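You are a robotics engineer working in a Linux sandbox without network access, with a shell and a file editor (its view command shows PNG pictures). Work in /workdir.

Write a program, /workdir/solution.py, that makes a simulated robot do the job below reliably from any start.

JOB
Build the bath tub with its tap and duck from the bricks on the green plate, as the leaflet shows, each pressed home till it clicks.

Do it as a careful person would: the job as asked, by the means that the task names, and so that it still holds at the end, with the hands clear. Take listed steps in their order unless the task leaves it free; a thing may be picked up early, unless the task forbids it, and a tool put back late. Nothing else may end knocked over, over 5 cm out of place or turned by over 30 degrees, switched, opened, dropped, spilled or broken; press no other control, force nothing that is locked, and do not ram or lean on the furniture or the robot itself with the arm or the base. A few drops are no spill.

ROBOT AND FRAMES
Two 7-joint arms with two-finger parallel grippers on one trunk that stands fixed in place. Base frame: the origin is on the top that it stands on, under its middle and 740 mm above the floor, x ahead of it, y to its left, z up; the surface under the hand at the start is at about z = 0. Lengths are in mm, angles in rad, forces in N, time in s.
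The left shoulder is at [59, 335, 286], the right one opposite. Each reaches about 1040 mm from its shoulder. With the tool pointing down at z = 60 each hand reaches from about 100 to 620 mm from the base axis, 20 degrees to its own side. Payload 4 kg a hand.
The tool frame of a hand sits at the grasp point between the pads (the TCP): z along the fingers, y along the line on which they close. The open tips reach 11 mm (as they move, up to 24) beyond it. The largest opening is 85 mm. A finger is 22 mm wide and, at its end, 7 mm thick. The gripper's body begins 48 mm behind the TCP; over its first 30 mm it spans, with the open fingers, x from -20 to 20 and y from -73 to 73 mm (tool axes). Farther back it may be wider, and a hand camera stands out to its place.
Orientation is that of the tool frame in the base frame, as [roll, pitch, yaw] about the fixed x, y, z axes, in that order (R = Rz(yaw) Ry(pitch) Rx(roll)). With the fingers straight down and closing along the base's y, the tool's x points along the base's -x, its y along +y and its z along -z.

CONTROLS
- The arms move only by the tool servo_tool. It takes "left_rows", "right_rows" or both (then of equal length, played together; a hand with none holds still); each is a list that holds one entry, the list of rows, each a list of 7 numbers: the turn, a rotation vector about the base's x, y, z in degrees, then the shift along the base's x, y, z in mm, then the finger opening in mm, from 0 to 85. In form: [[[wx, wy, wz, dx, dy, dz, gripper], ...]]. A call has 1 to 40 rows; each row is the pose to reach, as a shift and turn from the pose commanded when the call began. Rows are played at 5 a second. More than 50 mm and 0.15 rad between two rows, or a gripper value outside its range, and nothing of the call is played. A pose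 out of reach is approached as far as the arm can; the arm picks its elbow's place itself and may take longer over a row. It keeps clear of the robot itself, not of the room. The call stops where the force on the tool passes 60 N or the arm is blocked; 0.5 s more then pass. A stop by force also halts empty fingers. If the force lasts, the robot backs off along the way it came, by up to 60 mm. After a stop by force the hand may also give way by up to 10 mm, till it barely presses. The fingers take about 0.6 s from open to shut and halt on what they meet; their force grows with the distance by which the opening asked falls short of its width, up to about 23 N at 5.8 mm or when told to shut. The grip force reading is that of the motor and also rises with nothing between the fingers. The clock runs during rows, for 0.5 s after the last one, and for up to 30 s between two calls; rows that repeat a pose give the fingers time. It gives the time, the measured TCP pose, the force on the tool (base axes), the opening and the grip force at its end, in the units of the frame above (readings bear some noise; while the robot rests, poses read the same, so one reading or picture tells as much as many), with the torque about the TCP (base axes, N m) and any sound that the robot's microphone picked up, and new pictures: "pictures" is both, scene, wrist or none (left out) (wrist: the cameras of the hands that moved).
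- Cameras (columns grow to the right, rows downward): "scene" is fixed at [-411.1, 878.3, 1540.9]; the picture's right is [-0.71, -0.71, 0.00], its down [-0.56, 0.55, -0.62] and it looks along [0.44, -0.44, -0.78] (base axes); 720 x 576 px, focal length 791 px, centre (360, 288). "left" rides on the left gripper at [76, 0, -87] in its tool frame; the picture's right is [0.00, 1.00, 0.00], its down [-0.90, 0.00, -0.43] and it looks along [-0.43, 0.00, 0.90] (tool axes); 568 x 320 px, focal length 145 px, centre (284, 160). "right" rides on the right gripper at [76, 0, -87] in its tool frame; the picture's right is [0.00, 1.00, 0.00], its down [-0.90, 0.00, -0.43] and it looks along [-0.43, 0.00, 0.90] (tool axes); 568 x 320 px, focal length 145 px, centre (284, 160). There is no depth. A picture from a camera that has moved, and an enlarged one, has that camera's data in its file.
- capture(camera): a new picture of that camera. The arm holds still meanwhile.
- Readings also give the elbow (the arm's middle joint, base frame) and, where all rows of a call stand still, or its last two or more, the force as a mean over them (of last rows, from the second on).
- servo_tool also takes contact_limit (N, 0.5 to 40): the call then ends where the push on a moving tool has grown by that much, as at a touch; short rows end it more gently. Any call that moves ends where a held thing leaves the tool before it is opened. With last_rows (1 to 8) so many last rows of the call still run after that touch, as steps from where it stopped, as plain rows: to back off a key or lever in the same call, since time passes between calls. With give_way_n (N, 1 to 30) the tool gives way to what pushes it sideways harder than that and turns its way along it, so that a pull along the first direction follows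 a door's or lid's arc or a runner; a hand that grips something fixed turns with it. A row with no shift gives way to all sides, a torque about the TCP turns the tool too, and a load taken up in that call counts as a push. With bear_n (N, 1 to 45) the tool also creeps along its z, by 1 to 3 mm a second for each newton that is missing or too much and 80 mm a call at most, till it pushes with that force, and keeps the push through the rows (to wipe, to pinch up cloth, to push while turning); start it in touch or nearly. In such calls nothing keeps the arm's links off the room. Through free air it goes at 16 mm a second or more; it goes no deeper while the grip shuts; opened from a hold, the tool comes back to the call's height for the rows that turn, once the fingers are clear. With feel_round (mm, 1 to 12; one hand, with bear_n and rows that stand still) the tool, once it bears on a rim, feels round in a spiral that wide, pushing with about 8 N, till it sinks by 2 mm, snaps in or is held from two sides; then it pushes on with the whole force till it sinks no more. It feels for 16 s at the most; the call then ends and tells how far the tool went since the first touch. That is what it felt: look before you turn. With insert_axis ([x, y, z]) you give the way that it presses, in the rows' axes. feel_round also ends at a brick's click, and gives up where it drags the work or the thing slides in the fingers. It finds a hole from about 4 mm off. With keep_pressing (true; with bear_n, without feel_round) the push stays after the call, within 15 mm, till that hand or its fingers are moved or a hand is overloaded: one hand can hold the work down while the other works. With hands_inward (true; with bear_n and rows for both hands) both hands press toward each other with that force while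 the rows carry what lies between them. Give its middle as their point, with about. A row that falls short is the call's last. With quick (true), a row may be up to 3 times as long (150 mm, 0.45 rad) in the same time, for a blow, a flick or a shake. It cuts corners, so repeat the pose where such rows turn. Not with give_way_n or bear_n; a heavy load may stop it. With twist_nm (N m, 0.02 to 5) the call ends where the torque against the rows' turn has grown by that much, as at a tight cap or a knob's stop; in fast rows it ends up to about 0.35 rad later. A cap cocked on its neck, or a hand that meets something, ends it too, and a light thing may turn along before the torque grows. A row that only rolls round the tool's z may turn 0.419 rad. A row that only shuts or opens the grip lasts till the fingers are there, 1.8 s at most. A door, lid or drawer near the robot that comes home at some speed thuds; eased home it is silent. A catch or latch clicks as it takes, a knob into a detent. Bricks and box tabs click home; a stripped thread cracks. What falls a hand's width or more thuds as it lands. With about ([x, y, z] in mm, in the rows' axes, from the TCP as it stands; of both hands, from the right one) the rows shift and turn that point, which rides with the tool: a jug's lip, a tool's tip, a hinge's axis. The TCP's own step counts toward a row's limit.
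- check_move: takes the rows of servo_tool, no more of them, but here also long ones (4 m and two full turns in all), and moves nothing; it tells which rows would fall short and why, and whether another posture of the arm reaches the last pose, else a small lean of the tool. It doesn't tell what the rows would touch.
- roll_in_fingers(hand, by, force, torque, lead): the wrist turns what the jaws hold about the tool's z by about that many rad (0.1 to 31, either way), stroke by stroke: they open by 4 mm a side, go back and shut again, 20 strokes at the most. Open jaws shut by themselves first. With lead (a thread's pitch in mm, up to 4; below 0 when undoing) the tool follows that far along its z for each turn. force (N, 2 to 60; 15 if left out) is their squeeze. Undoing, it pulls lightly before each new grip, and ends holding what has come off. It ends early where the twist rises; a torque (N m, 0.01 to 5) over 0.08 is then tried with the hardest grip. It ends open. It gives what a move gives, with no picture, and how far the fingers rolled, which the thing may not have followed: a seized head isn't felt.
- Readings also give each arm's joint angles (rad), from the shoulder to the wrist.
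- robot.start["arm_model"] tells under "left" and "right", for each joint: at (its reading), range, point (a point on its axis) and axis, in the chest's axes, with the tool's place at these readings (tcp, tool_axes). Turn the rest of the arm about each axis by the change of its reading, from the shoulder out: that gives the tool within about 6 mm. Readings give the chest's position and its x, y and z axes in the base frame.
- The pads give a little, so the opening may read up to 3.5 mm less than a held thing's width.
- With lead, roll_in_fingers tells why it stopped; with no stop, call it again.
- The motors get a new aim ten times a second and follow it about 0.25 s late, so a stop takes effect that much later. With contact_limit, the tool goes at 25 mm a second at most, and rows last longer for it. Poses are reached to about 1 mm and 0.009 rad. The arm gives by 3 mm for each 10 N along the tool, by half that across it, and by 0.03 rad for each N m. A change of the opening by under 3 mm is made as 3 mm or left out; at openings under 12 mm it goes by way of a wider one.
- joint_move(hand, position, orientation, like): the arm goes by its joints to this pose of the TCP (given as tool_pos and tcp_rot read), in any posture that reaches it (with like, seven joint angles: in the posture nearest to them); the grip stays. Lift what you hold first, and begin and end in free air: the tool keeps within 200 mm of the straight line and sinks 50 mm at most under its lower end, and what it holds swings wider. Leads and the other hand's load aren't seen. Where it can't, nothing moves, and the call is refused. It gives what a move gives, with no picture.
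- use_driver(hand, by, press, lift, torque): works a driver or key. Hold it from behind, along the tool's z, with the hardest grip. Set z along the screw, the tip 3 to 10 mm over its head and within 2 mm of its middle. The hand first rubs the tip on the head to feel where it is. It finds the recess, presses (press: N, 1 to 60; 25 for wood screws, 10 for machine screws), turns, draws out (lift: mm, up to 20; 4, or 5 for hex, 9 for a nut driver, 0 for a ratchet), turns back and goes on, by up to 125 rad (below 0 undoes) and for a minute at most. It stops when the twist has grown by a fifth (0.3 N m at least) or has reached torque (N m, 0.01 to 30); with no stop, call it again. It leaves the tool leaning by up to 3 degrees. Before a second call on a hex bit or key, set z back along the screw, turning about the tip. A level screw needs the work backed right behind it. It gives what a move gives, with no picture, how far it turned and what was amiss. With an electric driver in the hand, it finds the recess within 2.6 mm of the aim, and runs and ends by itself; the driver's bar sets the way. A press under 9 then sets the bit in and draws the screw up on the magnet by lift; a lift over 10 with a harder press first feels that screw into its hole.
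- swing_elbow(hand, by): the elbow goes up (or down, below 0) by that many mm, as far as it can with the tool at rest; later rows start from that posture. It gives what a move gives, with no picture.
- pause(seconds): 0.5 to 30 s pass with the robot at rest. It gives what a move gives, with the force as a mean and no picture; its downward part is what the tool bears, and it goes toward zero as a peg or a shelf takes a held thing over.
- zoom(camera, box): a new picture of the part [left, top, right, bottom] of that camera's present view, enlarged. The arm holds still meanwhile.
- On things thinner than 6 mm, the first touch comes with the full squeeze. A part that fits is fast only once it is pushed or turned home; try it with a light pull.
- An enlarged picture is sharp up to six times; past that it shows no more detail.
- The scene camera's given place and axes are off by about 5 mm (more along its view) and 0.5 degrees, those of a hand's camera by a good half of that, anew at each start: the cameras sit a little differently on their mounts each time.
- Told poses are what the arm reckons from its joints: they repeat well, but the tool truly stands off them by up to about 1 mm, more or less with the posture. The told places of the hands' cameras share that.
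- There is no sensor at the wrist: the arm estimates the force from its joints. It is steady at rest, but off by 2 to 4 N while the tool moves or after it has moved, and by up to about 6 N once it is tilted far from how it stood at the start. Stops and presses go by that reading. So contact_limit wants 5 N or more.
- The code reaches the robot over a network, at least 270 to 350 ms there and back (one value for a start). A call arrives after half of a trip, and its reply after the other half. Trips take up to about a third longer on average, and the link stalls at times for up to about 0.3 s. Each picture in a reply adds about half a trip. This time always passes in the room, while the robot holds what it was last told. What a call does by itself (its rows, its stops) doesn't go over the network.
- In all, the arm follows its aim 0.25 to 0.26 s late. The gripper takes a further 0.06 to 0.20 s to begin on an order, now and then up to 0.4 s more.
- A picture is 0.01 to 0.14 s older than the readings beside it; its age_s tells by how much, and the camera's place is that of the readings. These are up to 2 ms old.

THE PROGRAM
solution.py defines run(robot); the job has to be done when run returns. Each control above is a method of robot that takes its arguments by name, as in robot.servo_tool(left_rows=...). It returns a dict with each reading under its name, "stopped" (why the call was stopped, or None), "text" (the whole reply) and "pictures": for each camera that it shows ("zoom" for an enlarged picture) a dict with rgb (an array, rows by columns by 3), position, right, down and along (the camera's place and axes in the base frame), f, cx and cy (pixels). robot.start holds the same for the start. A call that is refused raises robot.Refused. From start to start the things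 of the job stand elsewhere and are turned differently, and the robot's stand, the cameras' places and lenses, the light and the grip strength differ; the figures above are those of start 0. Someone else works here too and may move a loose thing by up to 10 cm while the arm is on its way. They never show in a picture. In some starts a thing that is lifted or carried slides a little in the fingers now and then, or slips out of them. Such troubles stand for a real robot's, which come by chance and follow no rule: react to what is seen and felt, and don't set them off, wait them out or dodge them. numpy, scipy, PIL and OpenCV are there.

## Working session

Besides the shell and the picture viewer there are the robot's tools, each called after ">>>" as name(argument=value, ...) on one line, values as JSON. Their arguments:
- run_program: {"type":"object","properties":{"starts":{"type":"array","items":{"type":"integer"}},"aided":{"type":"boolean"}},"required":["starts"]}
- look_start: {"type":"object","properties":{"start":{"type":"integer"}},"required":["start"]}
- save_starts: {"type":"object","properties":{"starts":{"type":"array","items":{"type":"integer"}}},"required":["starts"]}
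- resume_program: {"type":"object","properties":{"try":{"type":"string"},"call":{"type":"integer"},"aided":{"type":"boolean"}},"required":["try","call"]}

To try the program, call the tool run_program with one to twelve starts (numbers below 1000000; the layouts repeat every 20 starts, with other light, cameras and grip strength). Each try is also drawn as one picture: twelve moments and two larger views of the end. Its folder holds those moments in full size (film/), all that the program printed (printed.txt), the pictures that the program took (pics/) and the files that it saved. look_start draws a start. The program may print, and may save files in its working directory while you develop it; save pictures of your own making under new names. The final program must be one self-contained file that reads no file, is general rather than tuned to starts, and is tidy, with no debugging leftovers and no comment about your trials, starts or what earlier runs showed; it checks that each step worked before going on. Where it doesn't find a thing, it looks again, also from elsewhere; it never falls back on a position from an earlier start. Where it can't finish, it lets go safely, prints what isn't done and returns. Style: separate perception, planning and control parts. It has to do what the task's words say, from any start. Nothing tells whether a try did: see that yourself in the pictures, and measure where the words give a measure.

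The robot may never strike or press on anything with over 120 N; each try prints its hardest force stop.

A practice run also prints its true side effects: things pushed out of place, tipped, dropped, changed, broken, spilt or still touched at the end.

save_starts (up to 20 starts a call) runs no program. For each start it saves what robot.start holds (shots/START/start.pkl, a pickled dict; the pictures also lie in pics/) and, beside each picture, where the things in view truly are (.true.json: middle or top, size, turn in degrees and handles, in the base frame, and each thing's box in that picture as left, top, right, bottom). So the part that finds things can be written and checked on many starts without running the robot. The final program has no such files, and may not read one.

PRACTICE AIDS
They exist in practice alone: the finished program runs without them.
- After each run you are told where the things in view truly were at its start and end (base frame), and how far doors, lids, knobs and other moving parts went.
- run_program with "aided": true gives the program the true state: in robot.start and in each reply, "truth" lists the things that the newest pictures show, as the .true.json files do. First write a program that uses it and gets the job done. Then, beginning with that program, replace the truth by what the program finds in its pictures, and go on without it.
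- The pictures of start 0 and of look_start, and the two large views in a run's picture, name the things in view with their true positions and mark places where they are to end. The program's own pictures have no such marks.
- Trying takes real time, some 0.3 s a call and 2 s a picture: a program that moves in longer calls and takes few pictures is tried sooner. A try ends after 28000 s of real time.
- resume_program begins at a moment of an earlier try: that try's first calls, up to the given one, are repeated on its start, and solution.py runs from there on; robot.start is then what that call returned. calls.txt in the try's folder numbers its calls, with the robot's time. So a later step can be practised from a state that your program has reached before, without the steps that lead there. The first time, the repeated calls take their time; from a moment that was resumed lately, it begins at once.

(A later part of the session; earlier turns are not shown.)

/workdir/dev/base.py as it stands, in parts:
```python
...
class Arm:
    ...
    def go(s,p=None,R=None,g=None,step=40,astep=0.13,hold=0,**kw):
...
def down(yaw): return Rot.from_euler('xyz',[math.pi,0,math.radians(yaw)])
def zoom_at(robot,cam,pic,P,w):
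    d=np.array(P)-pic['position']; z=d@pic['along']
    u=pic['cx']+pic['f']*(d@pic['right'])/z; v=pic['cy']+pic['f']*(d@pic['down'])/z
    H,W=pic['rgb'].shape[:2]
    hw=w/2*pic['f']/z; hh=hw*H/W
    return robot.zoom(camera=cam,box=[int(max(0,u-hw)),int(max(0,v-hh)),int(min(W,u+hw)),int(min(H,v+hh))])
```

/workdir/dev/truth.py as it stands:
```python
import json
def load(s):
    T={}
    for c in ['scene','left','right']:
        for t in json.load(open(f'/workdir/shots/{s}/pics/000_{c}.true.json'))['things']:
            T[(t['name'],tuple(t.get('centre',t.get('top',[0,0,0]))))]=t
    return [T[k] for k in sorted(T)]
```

View /tmp/m0.png

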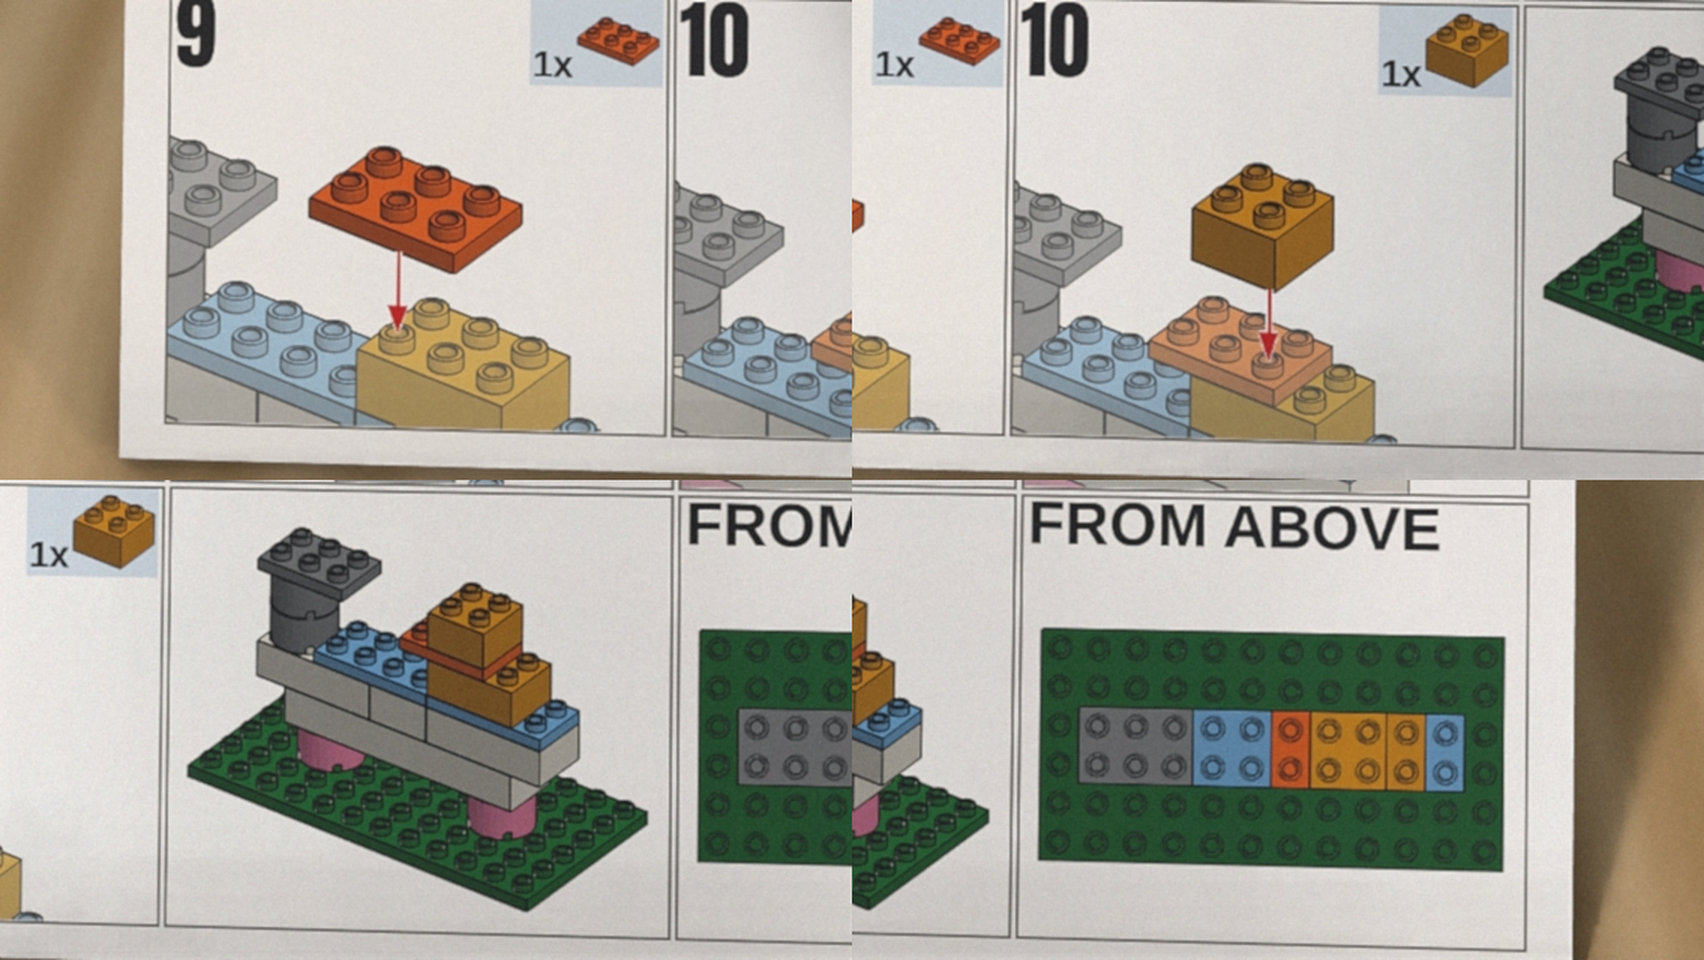

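View /tmp/m1.png

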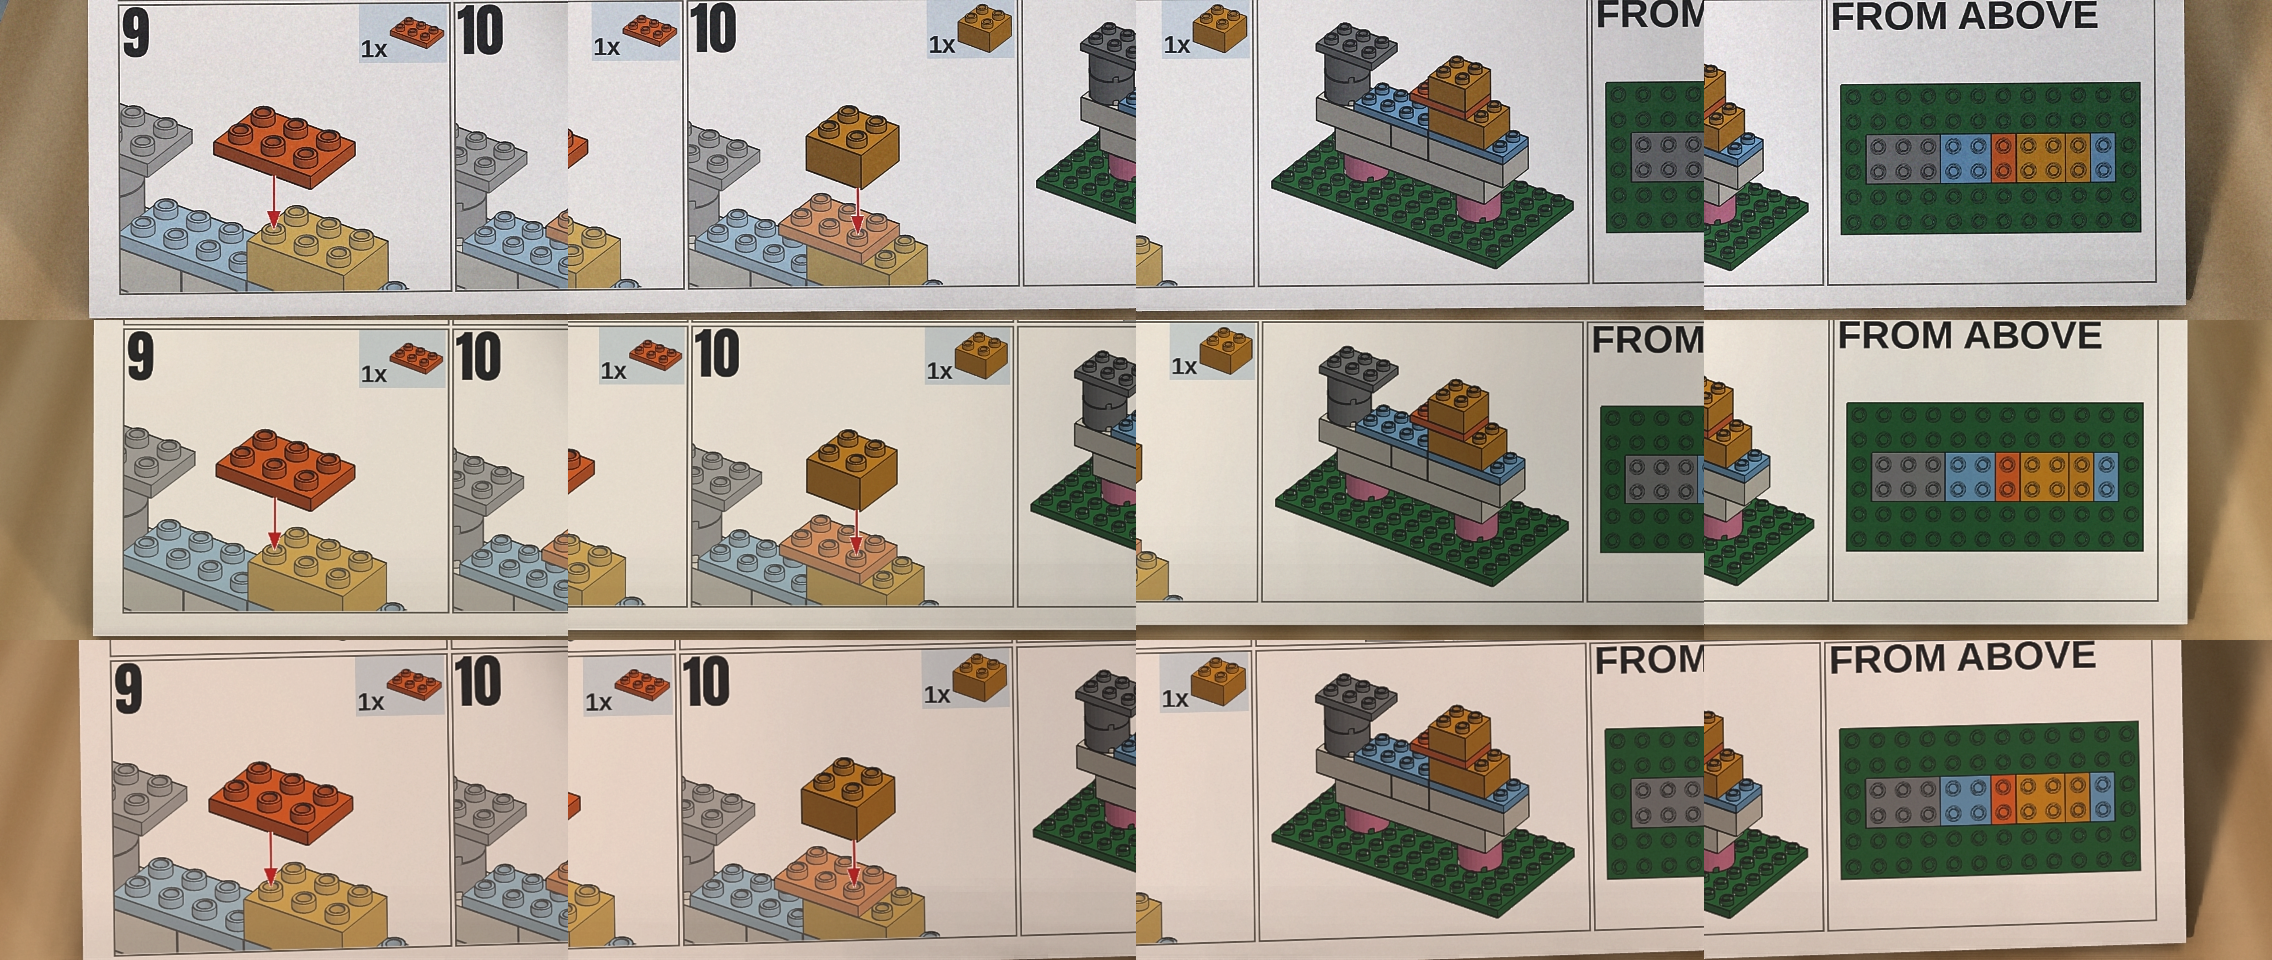

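```bash
cd /workdir
python3 -c "
import sys,pickle; sys.path.insert(0,'dev')
from truth import load
import numpy as np
for s in range(20):
    st=pickle.load(open(f'shots/{s}/start.pkl','rb'))
    am=st['arm_model']
    bl=np.array(am['left']['point'][0][:2]); br=np.array(am['right']['point'][0][:2])
    print(s,bl,br,st['chest position'],st['left_tool_pos'],st['right_tool_pos'],st['pictures']['left']['f'],st['pictures']['right']['f'])
    T=[t for t in load(s) if 'yaw' in t and t['name'] not in('play board','brick tub leaflet')]
    for t in T:
        c=np.array(t['centre'][:2]); dl=np.linalg.norm(c-bl); dr=np.linalg.norm(c-br)
        if not(255<dl<700 or 255<dr<700): print('     ',t['name'],c,t['yaw'],t['tilt'],round(dl),round(dr))
"

```

```text
0 [ 60. 330.] [  60. -330.] [-0.0, 0.0, 285.8] [415.1, 196.9, 261.2] [412.1, -204.7, 345.4] 144.8 144.8
1 [ 60. 330.] [  60. -330.] [-0.1, 0.1, 285.9] [453.4, 299.9, 257.1] [454.7, -66.1, 245.7] 144.8 144.8
      grey two-by-three building plate [172. 437.] -11.0 0 155 775
      white two-by-two brick [309. 327.] -9.0 0 249 703
2 [ 60. 330.] [  60. -330.] [0.1, -0.1, 285.8] [485.6, 243.9, 251.0] [501.4, -210.5, 275.1] 144.8 144.8
3 [ 60. 330.] [  60. -330.] [0.0, -0.1, 285.7] [436.5, 145.6, 320.4] [466.7, -277.5, 297.1] 144.8 144.8
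      yellow two-by-three brick [303. 335.] 62.0 0 243 708
4 [ 60. 330.] [  60. -330.] [-0.1, -0.1, 286.0] [421.6, 183.1, 331.9] [432.9, -155.7, 272.7] 144.8 144.8
      pink round brick [280. 424.] 75.0 0 239 785
      white two-by-four brick [ 217. -408.] 143.0 0 755 175
5 [ 60. 330.] [  60. -330.] [-0.0, 0.0, 285.7] [516.9, 437.8, 272.1] [446.2, -110.3, 259.8] 144.8 144.8
      grey two-by-three building plate [172. 424.] 8.0 0 146 762
6 [ 60. 330.] [  60. -330.] [-0.1, -0.1, 285.7] [436.4, 145.1, 304.6] [431.0, -160.6, 284.8] 144.8 144.8
      grey round brick [ 303. -367.] -21.0 15 738 246
7 [ 60. 330.] [  60. -330.] [0.0, -0.1, 285.6] [430.3, 162.6, 305.1] [435.3, -147.8, 278.9] 144.8 144.8
8 [ 60. 330.] [  60. -330.] [0.1, 0.1, 285.7] [431.8, 159.6, 338.8] [508.5, -304.6, 270.2] 144.8 144.8
      grey round brick [ 297. -361.] -147.0 18 731 239
      orange two-by-three building plate [ 211. -364.] 178.0 7 710 155
9 [ 60. 330.] [  60. -330.] [-0.1, -0.0, 285.8] [507.8, 381.0, 261.1] [536.7, -87.9, 263.0] 144.8 144.8
      grey two-by-three building plate [160. 376.] 111.0 9 110 713
      yellow two-by-three brick [274. 441.] 101.0 0 241 800
10 [ 60. 330.] [  60. -330.] [-0.0, 0.0, 285.7] [433.6, 152.8, 285.9] [421.9, -183.0, 346.4] 144.8 144.8
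      grey round brick [ 237. -421.] 1.0 0 772 199
11 [ 60. 330.] [  60. -330.] [-0.3, 0.1, 285.7] [421.5, 185.2, 268.4] [434.6, -150.4, 250.2] 144.8 144.8
12 [ 60. 330.] [  60. -330.] [0.1, 0.1, 285.7] [417.1, 193.8, 305.1] [440.7, -130.8, 253.6] 144.8 144.8
      grey round brick [ 214. -356.] 44.0 0 703 156
      grey two-by-three building plate [192. 483.] 20.0 0 202 824
      yellow two-by-three brick [271. 380.] -24.0 0 217 741
13 [ 60. 330.] [  60. -330.] [0.0, 0.1, 285.7] [539.3, 65.0, 296.7] [525.9, -408.0, 301.8] 144.8 144.8
      white two-by-four brick [ 265. -374.] -19.0 9 733 210
      yellow two-by-three brick [313. 336.] 84.0 0 253 712
14 [ 60. 330.] [  60. -330.] [-0.0, -0.1, 285.8] [427.6, 167.6, 280.3] [411.5, -204.8, 351.0] 144.8 144.8
      grey round brick [ 203. -406.] -95.0 0 750 162
      yellow two-by-three brick [268. 421.] 99.0 0 227 779
15 [ 60. 330.] [  60. -330.] [0.1, 0.2, 285.9] [411.2, 205.8, 343.1] [498.6, -214.4, 268.8] 144.8 144.8
      grey round brick [ 282. -370.] 23.0 14 734 226
      grey two-by-three building plate [180. 365.] -45.0 0 125 705
      orange two-by-three building plate [ 200. -415.] -142.0 0 758 164
      pink round brick [266. 410.] 81.0 0 221 768
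16 [ 60. 330.] [  60. -330.] [-0.1, 0.0, 285.6] [457.7, 293.4, 264.1] [433.3, -154.1, 351.0] 144.8 144.8
      orange two-by-three building plate [ 161. -421.] 73.0 0 758 136
      yellow two-by-three brick [243. 413.] 22.0 0 201 765
17 [ 60. 330.] [  60. -330.] [0.0, -0.1, 285.8] [410.7, 206.0, 343.8] [435.6, -147.2, 322.8] 144.8 144.8
      white two-by-four brick [ 304. -367.] 83.0 9 738 247
18 [ 60. 330.] [  60. -330.] [-0.1, -0.1, 285.8] [478.5, 256.9, 328.5] [444.9, -118.2, 265.1] 144.8 144.8
      white two-by-four brick [ 275. -404.] 129.0 0 765 227
19 [ 60. 330.] [  60. -330.] [0.1, -0.0, 285.7] [431.1, 159.4, 252.1] [485.0, -245.8, 289.9] 144.8 144.8
      grey round brick [ 294. -418.] 99.0 0 784 250
```

```bash
cd /workdir; python3 -c "import matplotlib; print(matplotlib.__version__)"; python3 -c "import torch" ; python3 -c "import mujoco"; python3 -c "import numba"; python3 --version; free -g; cat > dev/maps.py <<'E'
import sys; sys.path.insert(0,'dev')
from truth import load
import numpy as np, cv2
col={'green':(0,130,0),'pink':(180,120,255),'white':(255,255,255),'light':(230,180,100),'grey':(120,120,120),'yellow':(0,200,255),'orange':(0,100,255),'play':(120,70,80),'brick':(200,200,200)}
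S=0.36
ims=[]
for s in range(20):
    im=np.full((270,440,3),(90,140,180),np.uint8)
    f=lambda p:(int(220-p[1]*S),int(265-p[0]*S))
    T=[t for t in load(s) if 'yaw' in t]
    T=[{'name':'play','centre':[360,0,3],'size':[720,270,6],'yaw':90,'tilt':0}]+[t for t in T if t['name']!='play board']
    for t in T:
        a=np.radians(t['yaw']); u=np.array([np.cos(a),np.sin(a)]); v=np.array([-u[1],u[0]]); c=np.array(t['centre'][:2])
        P=[f(c+u*i*t['size'][0]/2+v*j*t['size'][1]/2) for i,j in[(1,1),(1,-1),(-1,-1),(-1,1)]]
        cv2.fillPoly(im,[np.array(P)],col[t['name'].split()[0]])
        if t['tilt']: cv2.circle(im,f(c),2,(0,0,255),-1)
    for y in(330,-330):
        cv2.circle(im,f((60,y)),int(46*S),(0,0,0),-1); cv2.circle(im,f((60,y)),int(245*S),(0,0,0),1)
    cv2.putText(im,str(s),(5,20),0,0.7,(0,0,0),2)
    ims.append(cv2.copyMakeBorder(im,1,1,1,1,0))
cv2.imwrite('/tmp/m0.png',np.vstack([np.hstack(ims[i*4:i*4+4]) for i in range(5)]))
E
python3 dev/maps.py
```

```text
Python 3.13.15
               total        used        free      shared  buff/cache   available
Mem:               3           0           3           0           0           3
Swap:              0           0           0Traceback (most recent call last):
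  File "<string>", line 1, in <module>
    import matplotlib; print(matplotlib.__version__)
    ^^^^^^^^^^^^^^^^^
ModuleNotFoundError: No module named 'matplotlib'
Traceback (most recent call last):
  File "<string>", line 1, in <module>
    import torch
ModuleNotFoundError: No module named 'torch'
Traceback (most recent call last):
  File "<string>", line 1, in <module>
    import numba
ModuleNotFoundError: No module named 'numba'
```

View /tmp/m0.png

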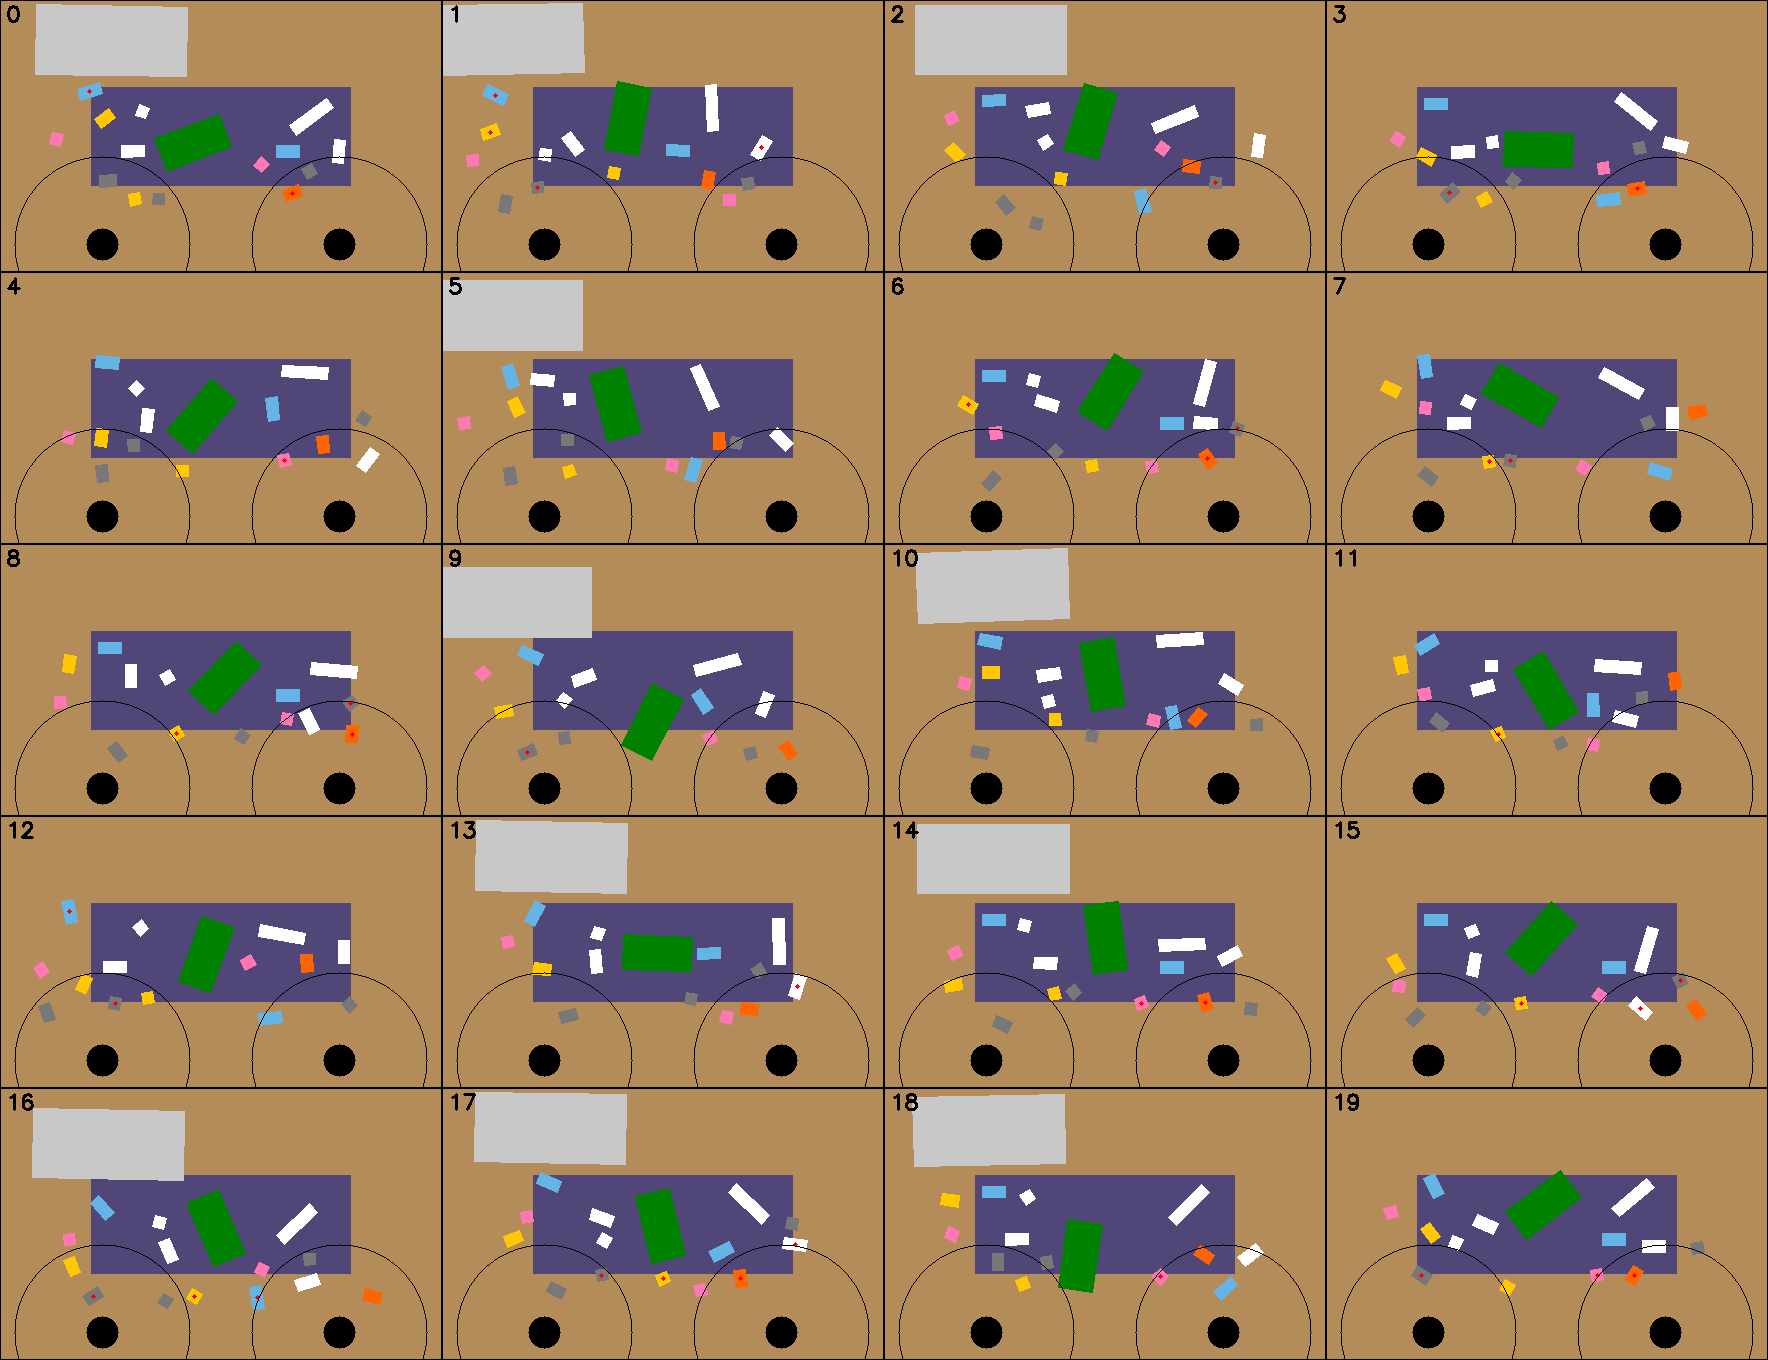

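```bash
cd /workdir; cat >> dev/base.py <<'E'
def brief(r,side):
    t=[l for l in r['text'].split('\n') if not l.startswith(('left_','right_','chest','clock','left joints','right joints'))]
    return f"t={r['clock']} p={r[side+'_tool_pos']} rot={r[side+'_tcp_rot']} F={r[side+'_ft_force']} o={r[side+'_opening']} g={r[side+'_grasp_force']} stop={r['stopped']} {t}"
def sync(A,r):
    A.p=np.array(r[A.side+'_tool_pos'],float); A.R=Rot.from_euler('xyz',r[A.side+'_tcp_rot'])
E
cat dev/base.py > solution.py; cat >> solution.py <<'E'
def run(robot):
    f=open('log.txt','w')
    def P(n,r): print(n,brief(r,'right'),file=f,flush=True); return r
    L=Arm(robot,'left'); A=Arm(robot,'right')
    L.go([380,400,300])
    # fingertip reach on the mat
    for g in (32,50,0):
        P('above',A.go([430,-100,45],down(180),g=g,hold=2))
        for z in (33,31,30,29,28,27,26,25):
            P(f'z{z}',A.go([430,-100,z],hold=2))
    A.go([430,-100,100],g=50)
    # pink round at 281,-112 yaw 137
    r=P('look',A.go([281,-112,90],down(137+0),g=55,pictures='wrist'))
    zoom_at(robot,'right',r['pictures']['right'],[281,-112,25],130)
    P('down',A.go([281,-112,33],step=15))
    P('close',A.go(g=0,hold=3))
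    r=P('lift',A.go([281,-112,90],step=20,pictures='wrist'))
    zoom_at(robot,'right',r['pictures']['right'],[281,-112,80],100)
    a=math.radians(111); u=np.array([math.cos(a),math.sin(a),0]); c=np.array([343,77,0])
    t=c-48*u
    r=P('over',A.go(t+[0,0,90],down(111),pictures='wrist'))
    r=P('over',A.go(t+[0,0,50],down(111),pictures='wrist'))
    zoom_at(robot,'right',r['pictures']['right'],t+[0,0,30],160)
    for z in (46,45,44,43,42,41,40,39,38,37,36,35,34,33):
        P(f'z{z}',A.go(t+[0,0,z],hold=2))
    P('bear',A.go(hold=5,bear_n=25))
    P('open',A.go(g=50,hold=2))
    r=P('up',A.go(A.p+[0,0,50],pictures='both'))
    print([x for x in r['truth'] if 'pink' in x['name'] or 'green' in x['name']],file=f,flush=True)
    zoom_at(robot,'right',r['pictures']['right'],t+[0,0,30],160)
E
```

```text
(no output)
```

>>> run_program(starts=[0], aided=true)

```text
start 0: the program ran to its end; ended at 84 s after 56 calls; force stops 0; side effects: none; picture: runs/005_start0/film.png
truly, at the start (base frame, mm): green base plate middle [343.0, 77.0, 11.0], turned 111.0 degrees; pink round brick middle [352.0, 457.0, 12.0], turned -102.0 degrees; pink round brick middle [281.0, -112.0, 18.0], turned 137.0 degrees; white two-by-eight brick middle [415.0, -252.0, 18.0], turned 127.0 degrees; white two-by-four brick middle [319.0, 245.0, 18.0], turned 92.0 degrees; white two-by-two brick middle [429.0, 218.0, 18.0], turned 70.0 degrees; white two-by-four brick middle [318.0, -328.0, 18.0], turned -5.0 degrees; light blue two-by-four building plate middle [318.0, -186.0, 11.0], turned 91.0 degrees; light blue two-by-four building plate middle [484.0, 364.0, 11.0], turned -73.0 degrees; grey round brick middle [186.0, 173.0, 12.0], turned 88.0 degrees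; grey round brick middle [262.0, -246.0, 18.0], turned 30.0 degrees; grey two-by-three building plate middle [236.0, 314.0, 11.0], turned 92.0 degrees; yellow two-by-three brick middle [409.0, 322.0, 18.0], turned 128.0 degrees; orange two-by-three building plate middle [202.0, -199.0, 8.0], turned 112.0 degrees; yellow two-by-two brick middle [185.0, 239.0, 12.0], turned 12.0 degrees; brick tub leaflet middle [626.0, 305.0, 133.0], turned -91.0 degrees
truly, at the end (base frame, mm): green base plate middle [343.0, 77.0, 11.0], turned 110.0 degrees; pink round brick middle [352.0, 457.0, 12.0], turned -102.0 degrees; pink round brick middle [360.0, 32.0, 25.0], turned 110.0 degrees; white two-by-eight brick middle [415.0, -252.0, 18.0], turned 126.0 degrees; white two-by-four brick middle [319.0, 245.0, 18.0], turned 92.0 degrees; white two-by-two brick middle [429.0, 218.0, 18.0], turned 70.0 degrees; white two-by-four brick middle [318.0, -328.0, 18.0], turned -5.0 degrees; light blue two-by-four building plate middle [318.0, -186.0, 11.0], turned 91.0 degrees; light blue two-by-four building plate middle [484.0, 364.0, 11.0], turned -73.0 degrees; grey round brick middle [262.0, -246.0, 18.0], turned 30.0 degrees; grey two-by-three building plate middle [236.0, 314.0, 11.0], turned 92.0 degrees; yellow two-by-three brick middle [409.0, 322.0, 18.0], turned 128.0 degrees; orange two-by-three building plate middle [202.0, -199.0, 8.0], turned 111.0 degrees; play board middle [360.0, 0.0, 3.0], turned -90.0 degrees; brick tub leaflet middle [626.0, 305.0, 133.0], turned -91.0 degrees; purple t-shirt middle [626.0, -272.0, 31.0], its own corners (two of the hem, then the upper outer ends) [[594.0, -283.0, 9.0], [620.0, -290.0, 1.0], [684.0, -358.0, 1.0], [599.0, -172.0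, 2.0]], the middle of its top edge [670.0, -255.0, 2.0], 21% lying open
```

```bash
cd /workdir; d=$(ls -d runs/* | tail -1); ls $d $d/pics | tr '\n' ' '; cat $d/log.txt | cut -c1-600
```

```text
runs/005_start0: calls.txt film film.png log.txt pics printed.txt solution.py  runs/005_start0/pics: 000_left.json 000_left.png 000_right.json 000_right.png 000_scene.json 000_scene.png 037_right.json 037_right.png 039_zoom.json 039_zoom.png 042_right.json 042_right.png 044_zoom.json 044_zoom.png 045_right.json 045_right.png 046_right.json 046_right.png 047_zoom.json 047_zoom.png 069_right.json 069_right.png 069_scene.json 069_scene.png 070_zoom.json 070_zoom.png above t=5.3 p=[429.6, -99.8, 44.7] rot=[-3.142, -0.002, -3.141] F=[0.7, 2.1, 0.9] o=31.5 g=0.2 stop=None []
z33 t=6.8 p=[429.5, -99.7, 32.9] rot=[-3.142, -0.002, -3.141] F=[0.4, 1.3, 0.1] o=31.5 g=0.1 stop=None []
z31 t=8.2 p=[429.5, -99.8, 30.9] rot=[-3.142, -0.002, -3.141] F=[-0.4, 1.4, 1.3] o=31.5 g=0.1 stop=None []
z30 t=9.6 p=[429.7, -99.7, 30.0] rot=[-3.142, -0.002, -3.141] F=[0.4, 1.8, 1.4] o=31.5 g=0.1 stop=None []
z29 t=11.1 p=[430.0, -99.7, 29.3] rot=[-3.142, 0.0, -3.141] F=[0.7, 1.1, 2.2] o=31.5 g=0.1 stop=None []
z28 t=12.5 p=[429.9, -99.7, 29.3] rot=[-3.142, 0.0, -3.141] F=[0.1, 0.9, 3.9] o=31.5 g=0.1 stop=None []
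z27 t=13.9 p=[429.9, -99.7, 29.3] rot=[-3.142, 0.0, -3.141] F=[-0.4, 0.4, 6.1] o=31.5 g=0.1 stop=None []
z26 t=15.4 p=[429.9, -99.6, 29.2] rot=[-3.142, 0.0, -3.141] F=[-0.9, 0.1, 8.3] o=31.5 g=0.2 stop=None []
z25 t=16.8 p=[429.9, -99.5, 29.2] rot=[-3.142, 0.0, -3.141] F=[-1.4, -0.2, 10.5] o=32.0 g=0.4 stop=None []
above t=18.2 p=[429.9, -99.6, 44.6] rot=[-3.142, 0.0, -3.141] F=[-0.3, 0.9, -0.7] o=49.9 g=0.0 stop=None []
z33 t=19.7 p=[429.6, -99.6, 33.1] rot=[-3.142, 0.0, -3.141] F=[-1.1, 1.4, 1.7] o=49.9 g=0.0 stop=None []
z31 t=21.1 p=[429.8, -99.7, 31.2] rot=[-3.142, 0.0, -3.141] F=[-0.7, 1.6, 0.5] o=49.9 g=0.1 stop=None []
z30 t=22.6 p=[429.6, -99.8, 30.0] rot=[-3.142, 0.0, -3.141] F=[-1.7, 1.9, -0.5] o=49.9 g=0.0 stop=None []
z29 t=24.0 p=[429.5, -99.8, 29.2] rot=[-3.142, 0.0, -3.141] F=[-1.5, 2.6, 0.2] o=49.9 g=0.1 stop=None []
z28 t=25.4 p=[429.7, -99.9, 28.2] rot=[-3.142, 0.0, -3.141] F=[-2.2, 2.4, 0.9] o=49.9 g=0.1 stop=None []
z27 t=26.9 p=[429.7, -99.9, 27.0] rot=[-3.142, 0.0, -3.141] F=[-0.7, 1.7, 0.6] o=49.9 g=0.0 stop=None []
z26 t=28.3 p=[430.0, -99.9, 26.8] rot=[-3.142, 0.0, -3.141] F=[-0.5, 2.0, 3.1] o=49.9 g=0.0 stop=None []
z25 t=29.8 p=[430.0, -99.8, 26.8] rot=[-3.142, 0.0, -3.141] F=[-1.2, 1.6, 6.0] o=49.9 g=0.3 stop=None []
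above t=31.2 p=[429.5, -99.8, 44.9] rot=[3.14, 0.002, -3.142] F=[0.1, 2.1, -0.9] o=0.0 g=16.5 stop=None []
z33 t=32.6 p=[429.6, -99.4, 33.6] rot=[3.14, 0.002, -3.142] F=[-0.2, 0.4, 0.8] o=0.0 g=16.2 stop=None []
z31 t=34.1 p=[429.9, -99.9, 30.9] rot=[3.14, 0.002, -3.142] F=[1.2, 0.5, 0.8] o=0.0 g=16.4 stop=None []
z30 t=35.5 p=[430.1, -100.1, 29.8] rot=[3.14, 0.002, -3.142] F=[1.4, 0.4, 0.0] o=0.0 g=16.8 stop=None []
z29 t=36.9 p=[430.4, -100.0, 29.7] rot=[3.14, 0.002, -3.142] F=[2.0, 1.3, 2.8] o=0.0 g=12.9 stop=None []
z28 t=38.4 p=[430.4, -100.0, 29.7] rot=[3.14, 0.002, -3.142] F=[1.3, 0.8, 5.6] o=0.0 g=13.2 stop=None []
z27 t=39.8 p=[430.4, -100.0, 29.7] rot=[3.14, 0.002, -3.142] F=[0.7, 0.4, 7.9] o=0.0 g=13.3 stop=None []
z26 t=41.3 p=[430.4, -100.0, 29.7] rot=[3.14, 0.002, -3.142] F=[0.2, 0.0, 10.1] o=0.0 g=13.5 stop=None []
z25 t=42.7 p=[430.4, -100.0, 29.7] rot=[3.14, 0.002, -3.142] F=[-0.2, -0.4, 12.3] o=0.0 g=13.0 stop=None []
look t=46.5 p=[280.6, -111.9, 90.1] rot=[3.141, 0.0, 2.39] F=[-0.2, 1.6, -1.0] o=54.7 g=0.1 stop=None []
down t=48.8 p=[280.5, -112.7, 32.6] rot=[-3.138, -0.003, 2.393] F=[0.0, 1.5, -0.2] o=54.7 g=0.0 stop=None []
close t=50.8 p=[280.7, -112.7, 33.1] rot=[-3.14, -0.002, 2.393] F=[0.4, 1.2, -0.2] o=31.5 g=23.0 stop=None []
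lift t=52.3 p=[280.6, -112.5, 89.9] rot=[3.141, -0.002, 2.391] F=[-0.4, 1.8, 0.1] o=31.5 g=22.3 stop=None []
over t=54.9 p=[359.9, 33.1, 89.6] rot=[3.14, -0.002, 1.939] F=[-0.9, 1.4, -1.7] o=31.5 g=22.5 stop=None []
over t=56.1 p=[359.4, 31.9, 50.0] rot=[3.14, -0.002, 1.939] F=[-0.9, 1.2, 1.0] o=31.5 g=22.9 stop=None []
z46 t=58.2 p=[359.8, 32.1, 45.9] rot=[3.14, -0.002, 1.939] F=[-0.3, 0.6, 1.4] o=31.5 g=22.4 stop=None []
z45 t=59.7 p=[359.8, 32.2, 45.1] rot=[3.14, -0.002, 1.939] F=[-1.0, 0.4, 1.4] o=31.5 g=22.6 stop=None []
z44 t=61.1 p=[359.8, 32.1, 44.0] rot=[3.14, -0.002, 1.939] F=[-1.5, 0.5, 1.7] o=31.5 g=23.0 stop=None []
z43 t=62.5 p=[359.9, 32.1, 42.9] rot=[3.14, -0.002, 1.939] F=[-0.9, 1.1, 1.1] o=31.5 g=22.9 stop=None []
z42 t=64.0 p=[360.0, 32.3, 42.7] rot=[3.14, -0.004, 1.939] F=[-0.6, 1.2, 3.3] o=31.5 g=22.8 stop=None []
z41 t=65.4 p=[360.1, 32.3, 42.4] rot=[3.14, -0.002, 1.939] F=[-1.0, 0.7, 5.6] o=31.5 g=22.9 stop=None []
z40 t=66.8 p=[360.1, 32.3, 42.4] rot=[3.14, -0.002, 1.939] F=[-1.1, 0.5, 6.0] o=31.5 g=23.0 stop=None []
z39 t=68.3 p=[360.1, 32.4, 42.2] rot=[3.14, -0.002, 1.939] F=[-1.4, 0.1, 7.7] o=31.5 g=22.3 stop=None []
z38 t=69.7 p=[360.1, 32.4, 42.0] rot=[3.14, -0.002, 1.939] F=[-1.9, -0.4, 9.7] o=31.5 g=22.9 stop=None []
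z37 t=71.2 p=[360.1, 32.5, 41.7] rot=[3.138, -0.002, 1.939] F=[-2.3, -0.9, 11.4] o=31.5 g=22.8 stop=None []
z36 t=72.6 p=[360.1, 32.5, 40.2] rot=[3.14, -0.002, 1.939] F=[-2.1, 0.2, 10.4] o=31.5 g=22.4 stop=None []
z35 t=74.1 p=[360.1, 32.6, 40.2] rot=[3.14, -0.002, 1.939] F=[-2.5, -0.3, 12.0] o=31.5 g=22.1 stop=None []
z34 t=75.5 p=[360.1, 32.6, 40.1] rot=[3.14, -0.002, 1.939] F=[-3.0, -0.7, 14.1] o=31.5 g=22.8 stop=None []
z33 t=76.9 p=[360.1, 32.6, 40.1] rot=[3.14, -0.002, 1.939] F=[-3.2, -1.4, 16.4] o=31.5 g=22.9 stop=None []
bear t=79.0 p=[360.1, 32.6, 40.1] rot=[3.14, -0.002, 1.939] F=[-4.7, -3.4, 24.6] o=31.5 g=23.0 stop=None []
open t=81.3 p=[360.1, 32.4, 40.1] rot=[3.141, -0.002, 1.939] F=[0.4, 0.7, 0.5] o=50.4 g=0.1 stop=None []
up t=82.6 p=[359.7, 32.2, 78.9] rot=[3.14, -0.002, 1.939] F=[0.7, 2.3, -0.6] o=50.4 g=0.0 stop=None []
[{'name': 'green base plate', 'centre': [343.0, 77.0, 11.0], 'size': [192.0, 96.0, 11.0], 'yaw': 110.0, 'tilt': 0, 'foot_top_z': [6.0, 17.0]}, {'name': 'pink round brick', 'centre': [352.0, 457.0, 12.0], 'size': [32.0, 32.0, 23.0], 'yaw': -102.0, 'tilt': 0, 'foot_top_z': [0.0, 23.0]}, {'name': 'pink round brick', 'centre': [360.0, 32.0, 25.0], 'size': [32.0, 32.0, 23.0], 'yaw': 110.0, 'tilt': 0, 'foot_top_z': [13.0, 37.0]}]
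```

```bash
cd /workdir; d=runs/005_start0; sed -n 44,56p $d/calls.txt | cut -c1-200; python3 -c "
from PIL import Image
im=Image.new('RGB',(1136,960))
for i,n in enumerate(['039_zoom','042_right','044_zoom','047_zoom','069_right','070_zoom']):
    im.paste(Image.open('$d/pics/'+n+'.png'),((i%2)*568,(i//2)*320))
im.save('/tmp/m0.png')"
```

```text
44 65.4 s servo_tool
45 66.8 s servo_tool
46 68.3 s servo_tool
47 69.7 s servo_tool
48 71.2 s servo_tool
49 72.6 s servo_tool
50 74.1 s servo_tool
51 75.5 s servo_tool
52 76.9 s servo_tool
53 79.0 s servo_tool
54 81.3 s servo_tool
55 82.6 s servo_tool
56 83.2 s zoom
```

View /tmp/m0.png

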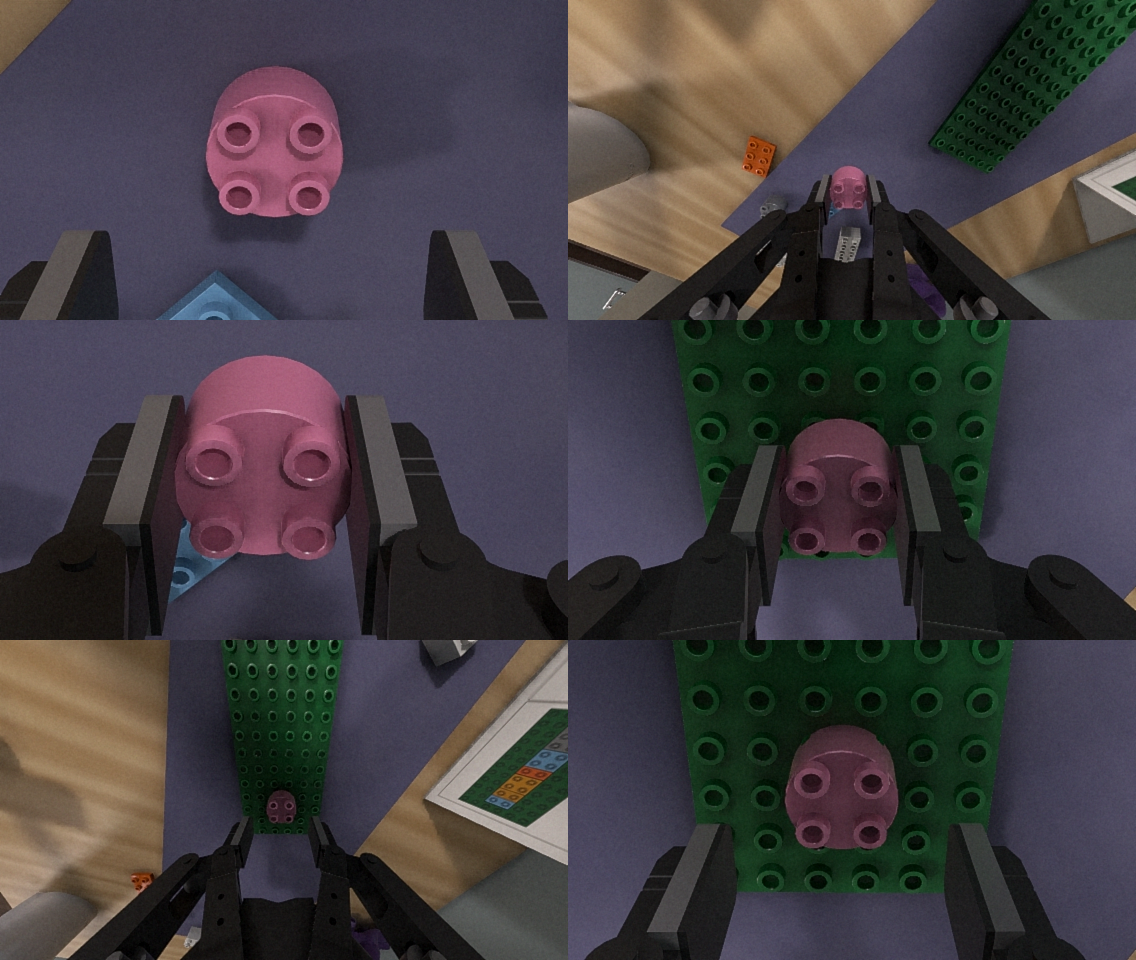

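```bash
cd /workdir; sed -i "s/t=\[l for l in r\['text'\].*/t={k:v for k,v in r.items() if k not in ('text','pictures','truth','stopped','clock') and not k.startswith('chest') and not k.endswith(('tool_pos','tcp_rot','ft_force','wrist_torque','opening','grasp_force','joint angles','elbow','z of'))}; t=(t,[l for l in r['text'].split(chr(10)) if ':' not in l])/" dev/base.py; cat dev/base.py > solution.py; cat >> solution.py <<'E'
def run(robot):
    f=open('log.txt','w')
    def P(n,r): print(n,brief(r,'right'),file=f,flush=True); return r
    A=Arm(robot,'right'); A.g=0; A.p[2]=38
    t=A.p*[1,1,0]
    for z in (36,33,30,27,24,21):
        r=P(f'z{z}',A.go(t+[0,0,z],hold=2))
        if z==36: print(r['text'],file=f)
    P('open',A.go(g=50,hold=2))
    sync(A,r)
    r=P('up',A.go(A.p+[0,0,50],pictures='wrist'))
    print([x for x in r['truth'] if 'pink' in x['name'] or 'green' in x['name']],file=f,flush=True)
E
```

```text
(no output)
```

>>> resume_program(try="runs/005_start0", call=47, aided=true)

```text
start 0: the program ran to its end; ended at 82 s after 8 calls; force stops 0; side effects: none; picture: runs/006_start0/film.png
truly, at the start (base frame, mm): green base plate middle [343.0, 77.0, 11.0], turned 111.0 degrees; pink round brick middle [352.0, 457.0, 12.0], turned -102.0 degrees; pink round brick middle [281.0, -112.0, 18.0], turned 137.0 degrees; white two-by-eight brick middle [415.0, -252.0, 18.0], turned 127.0 degrees; white two-by-four brick middle [319.0, 245.0, 18.0], turned 92.0 degrees; white two-by-two brick middle [429.0, 218.0, 18.0], turned 70.0 degrees; white two-by-four brick middle [318.0, -328.0, 18.0], turned -5.0 degrees; light blue two-by-four building plate middle [318.0, -186.0, 11.0], turned 91.0 degrees; light blue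 two-by-four building plate middle [484.0, 364.0, 11.0], turned -73.0 degrees; grey round brick middle [186.0, 173.0, 12.0], turned 88.0 degrees; grey round brick middle [262.0, -246.0, 18.0], turned 30.0 degrees; grey two-by-three building plate middle [236.0, 314.0, 11.0], turned 92.0 degrees; yellow two-by-three brick middle [409.0, 322.0, 18.0], turned 128.0 degrees; orange two-by-three building plate middle [202.0, -199.0, 8.0], turned 112.0 degrees; yellow two-by-two brick middle [185.0, 239.0, 12.0], turned 12.0 degrees; brick tub leaflet middle [626.0, 305.0, 133.0], turned -91.0 degrees
truly, at the end (base frame, mm): green base plate middle [343.0, 77.0, 11.0], turned 110.0 degrees; pink round brick middle [352.0, 457.0, 12.0], turned -102.0 degrees; pink round brick middle [360.0, 32.0, 25.0], turned 110.0 degrees; white two-by-eight brick middle [415.0, -252.0, 18.0], turned 126.0 degrees; white two-by-four brick middle [319.0, 245.0, 18.0], turned 92.0 degrees; white two-by-two brick middle [429.0, 218.0, 18.0], turned 70.0 degrees; white two-by-four brick middle [318.0, -328.0, 18.0], turned -5.0 degrees; light blue two-by-four building plate middle [318.0, -186.0, 11.0], turned 91.0 degrees; light blue two-by-four building plate middle [484.0, 364.0, 11.0], turned -73.0 degrees; grey round brick middle [262.0, -246.0, 18.0], turned 30.0 degrees; grey two-by-three building plate middle [236.0, 314.0, 11.0], turned 92.0 degrees; yellow two-by-three brick middle [409.0, 322.0, 18.0], turned 128.0 degrees; orange two-by-three building plate middle [202.0, -199.0, 8.0], turned 111.0 degrees; play board middle [360.0, 0.0, 3.0], turned -90.0 degrees; brick tub leaflet middle [626.0, 305.0, 133.0], turned -91.0 degrees; purple t-shirt middle [626.0, -272.0, 31.0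], its own corners (two of the hem, then the upper outer ends) [[594.0, -283.0, 9.0], [620.0, -290.0, 1.0], [684.0, -358.0, 1.0], [599.0, -172.0, 2.0]], the middle of its top edge [670.0, -255.0, 2.0], 21% lying open
```

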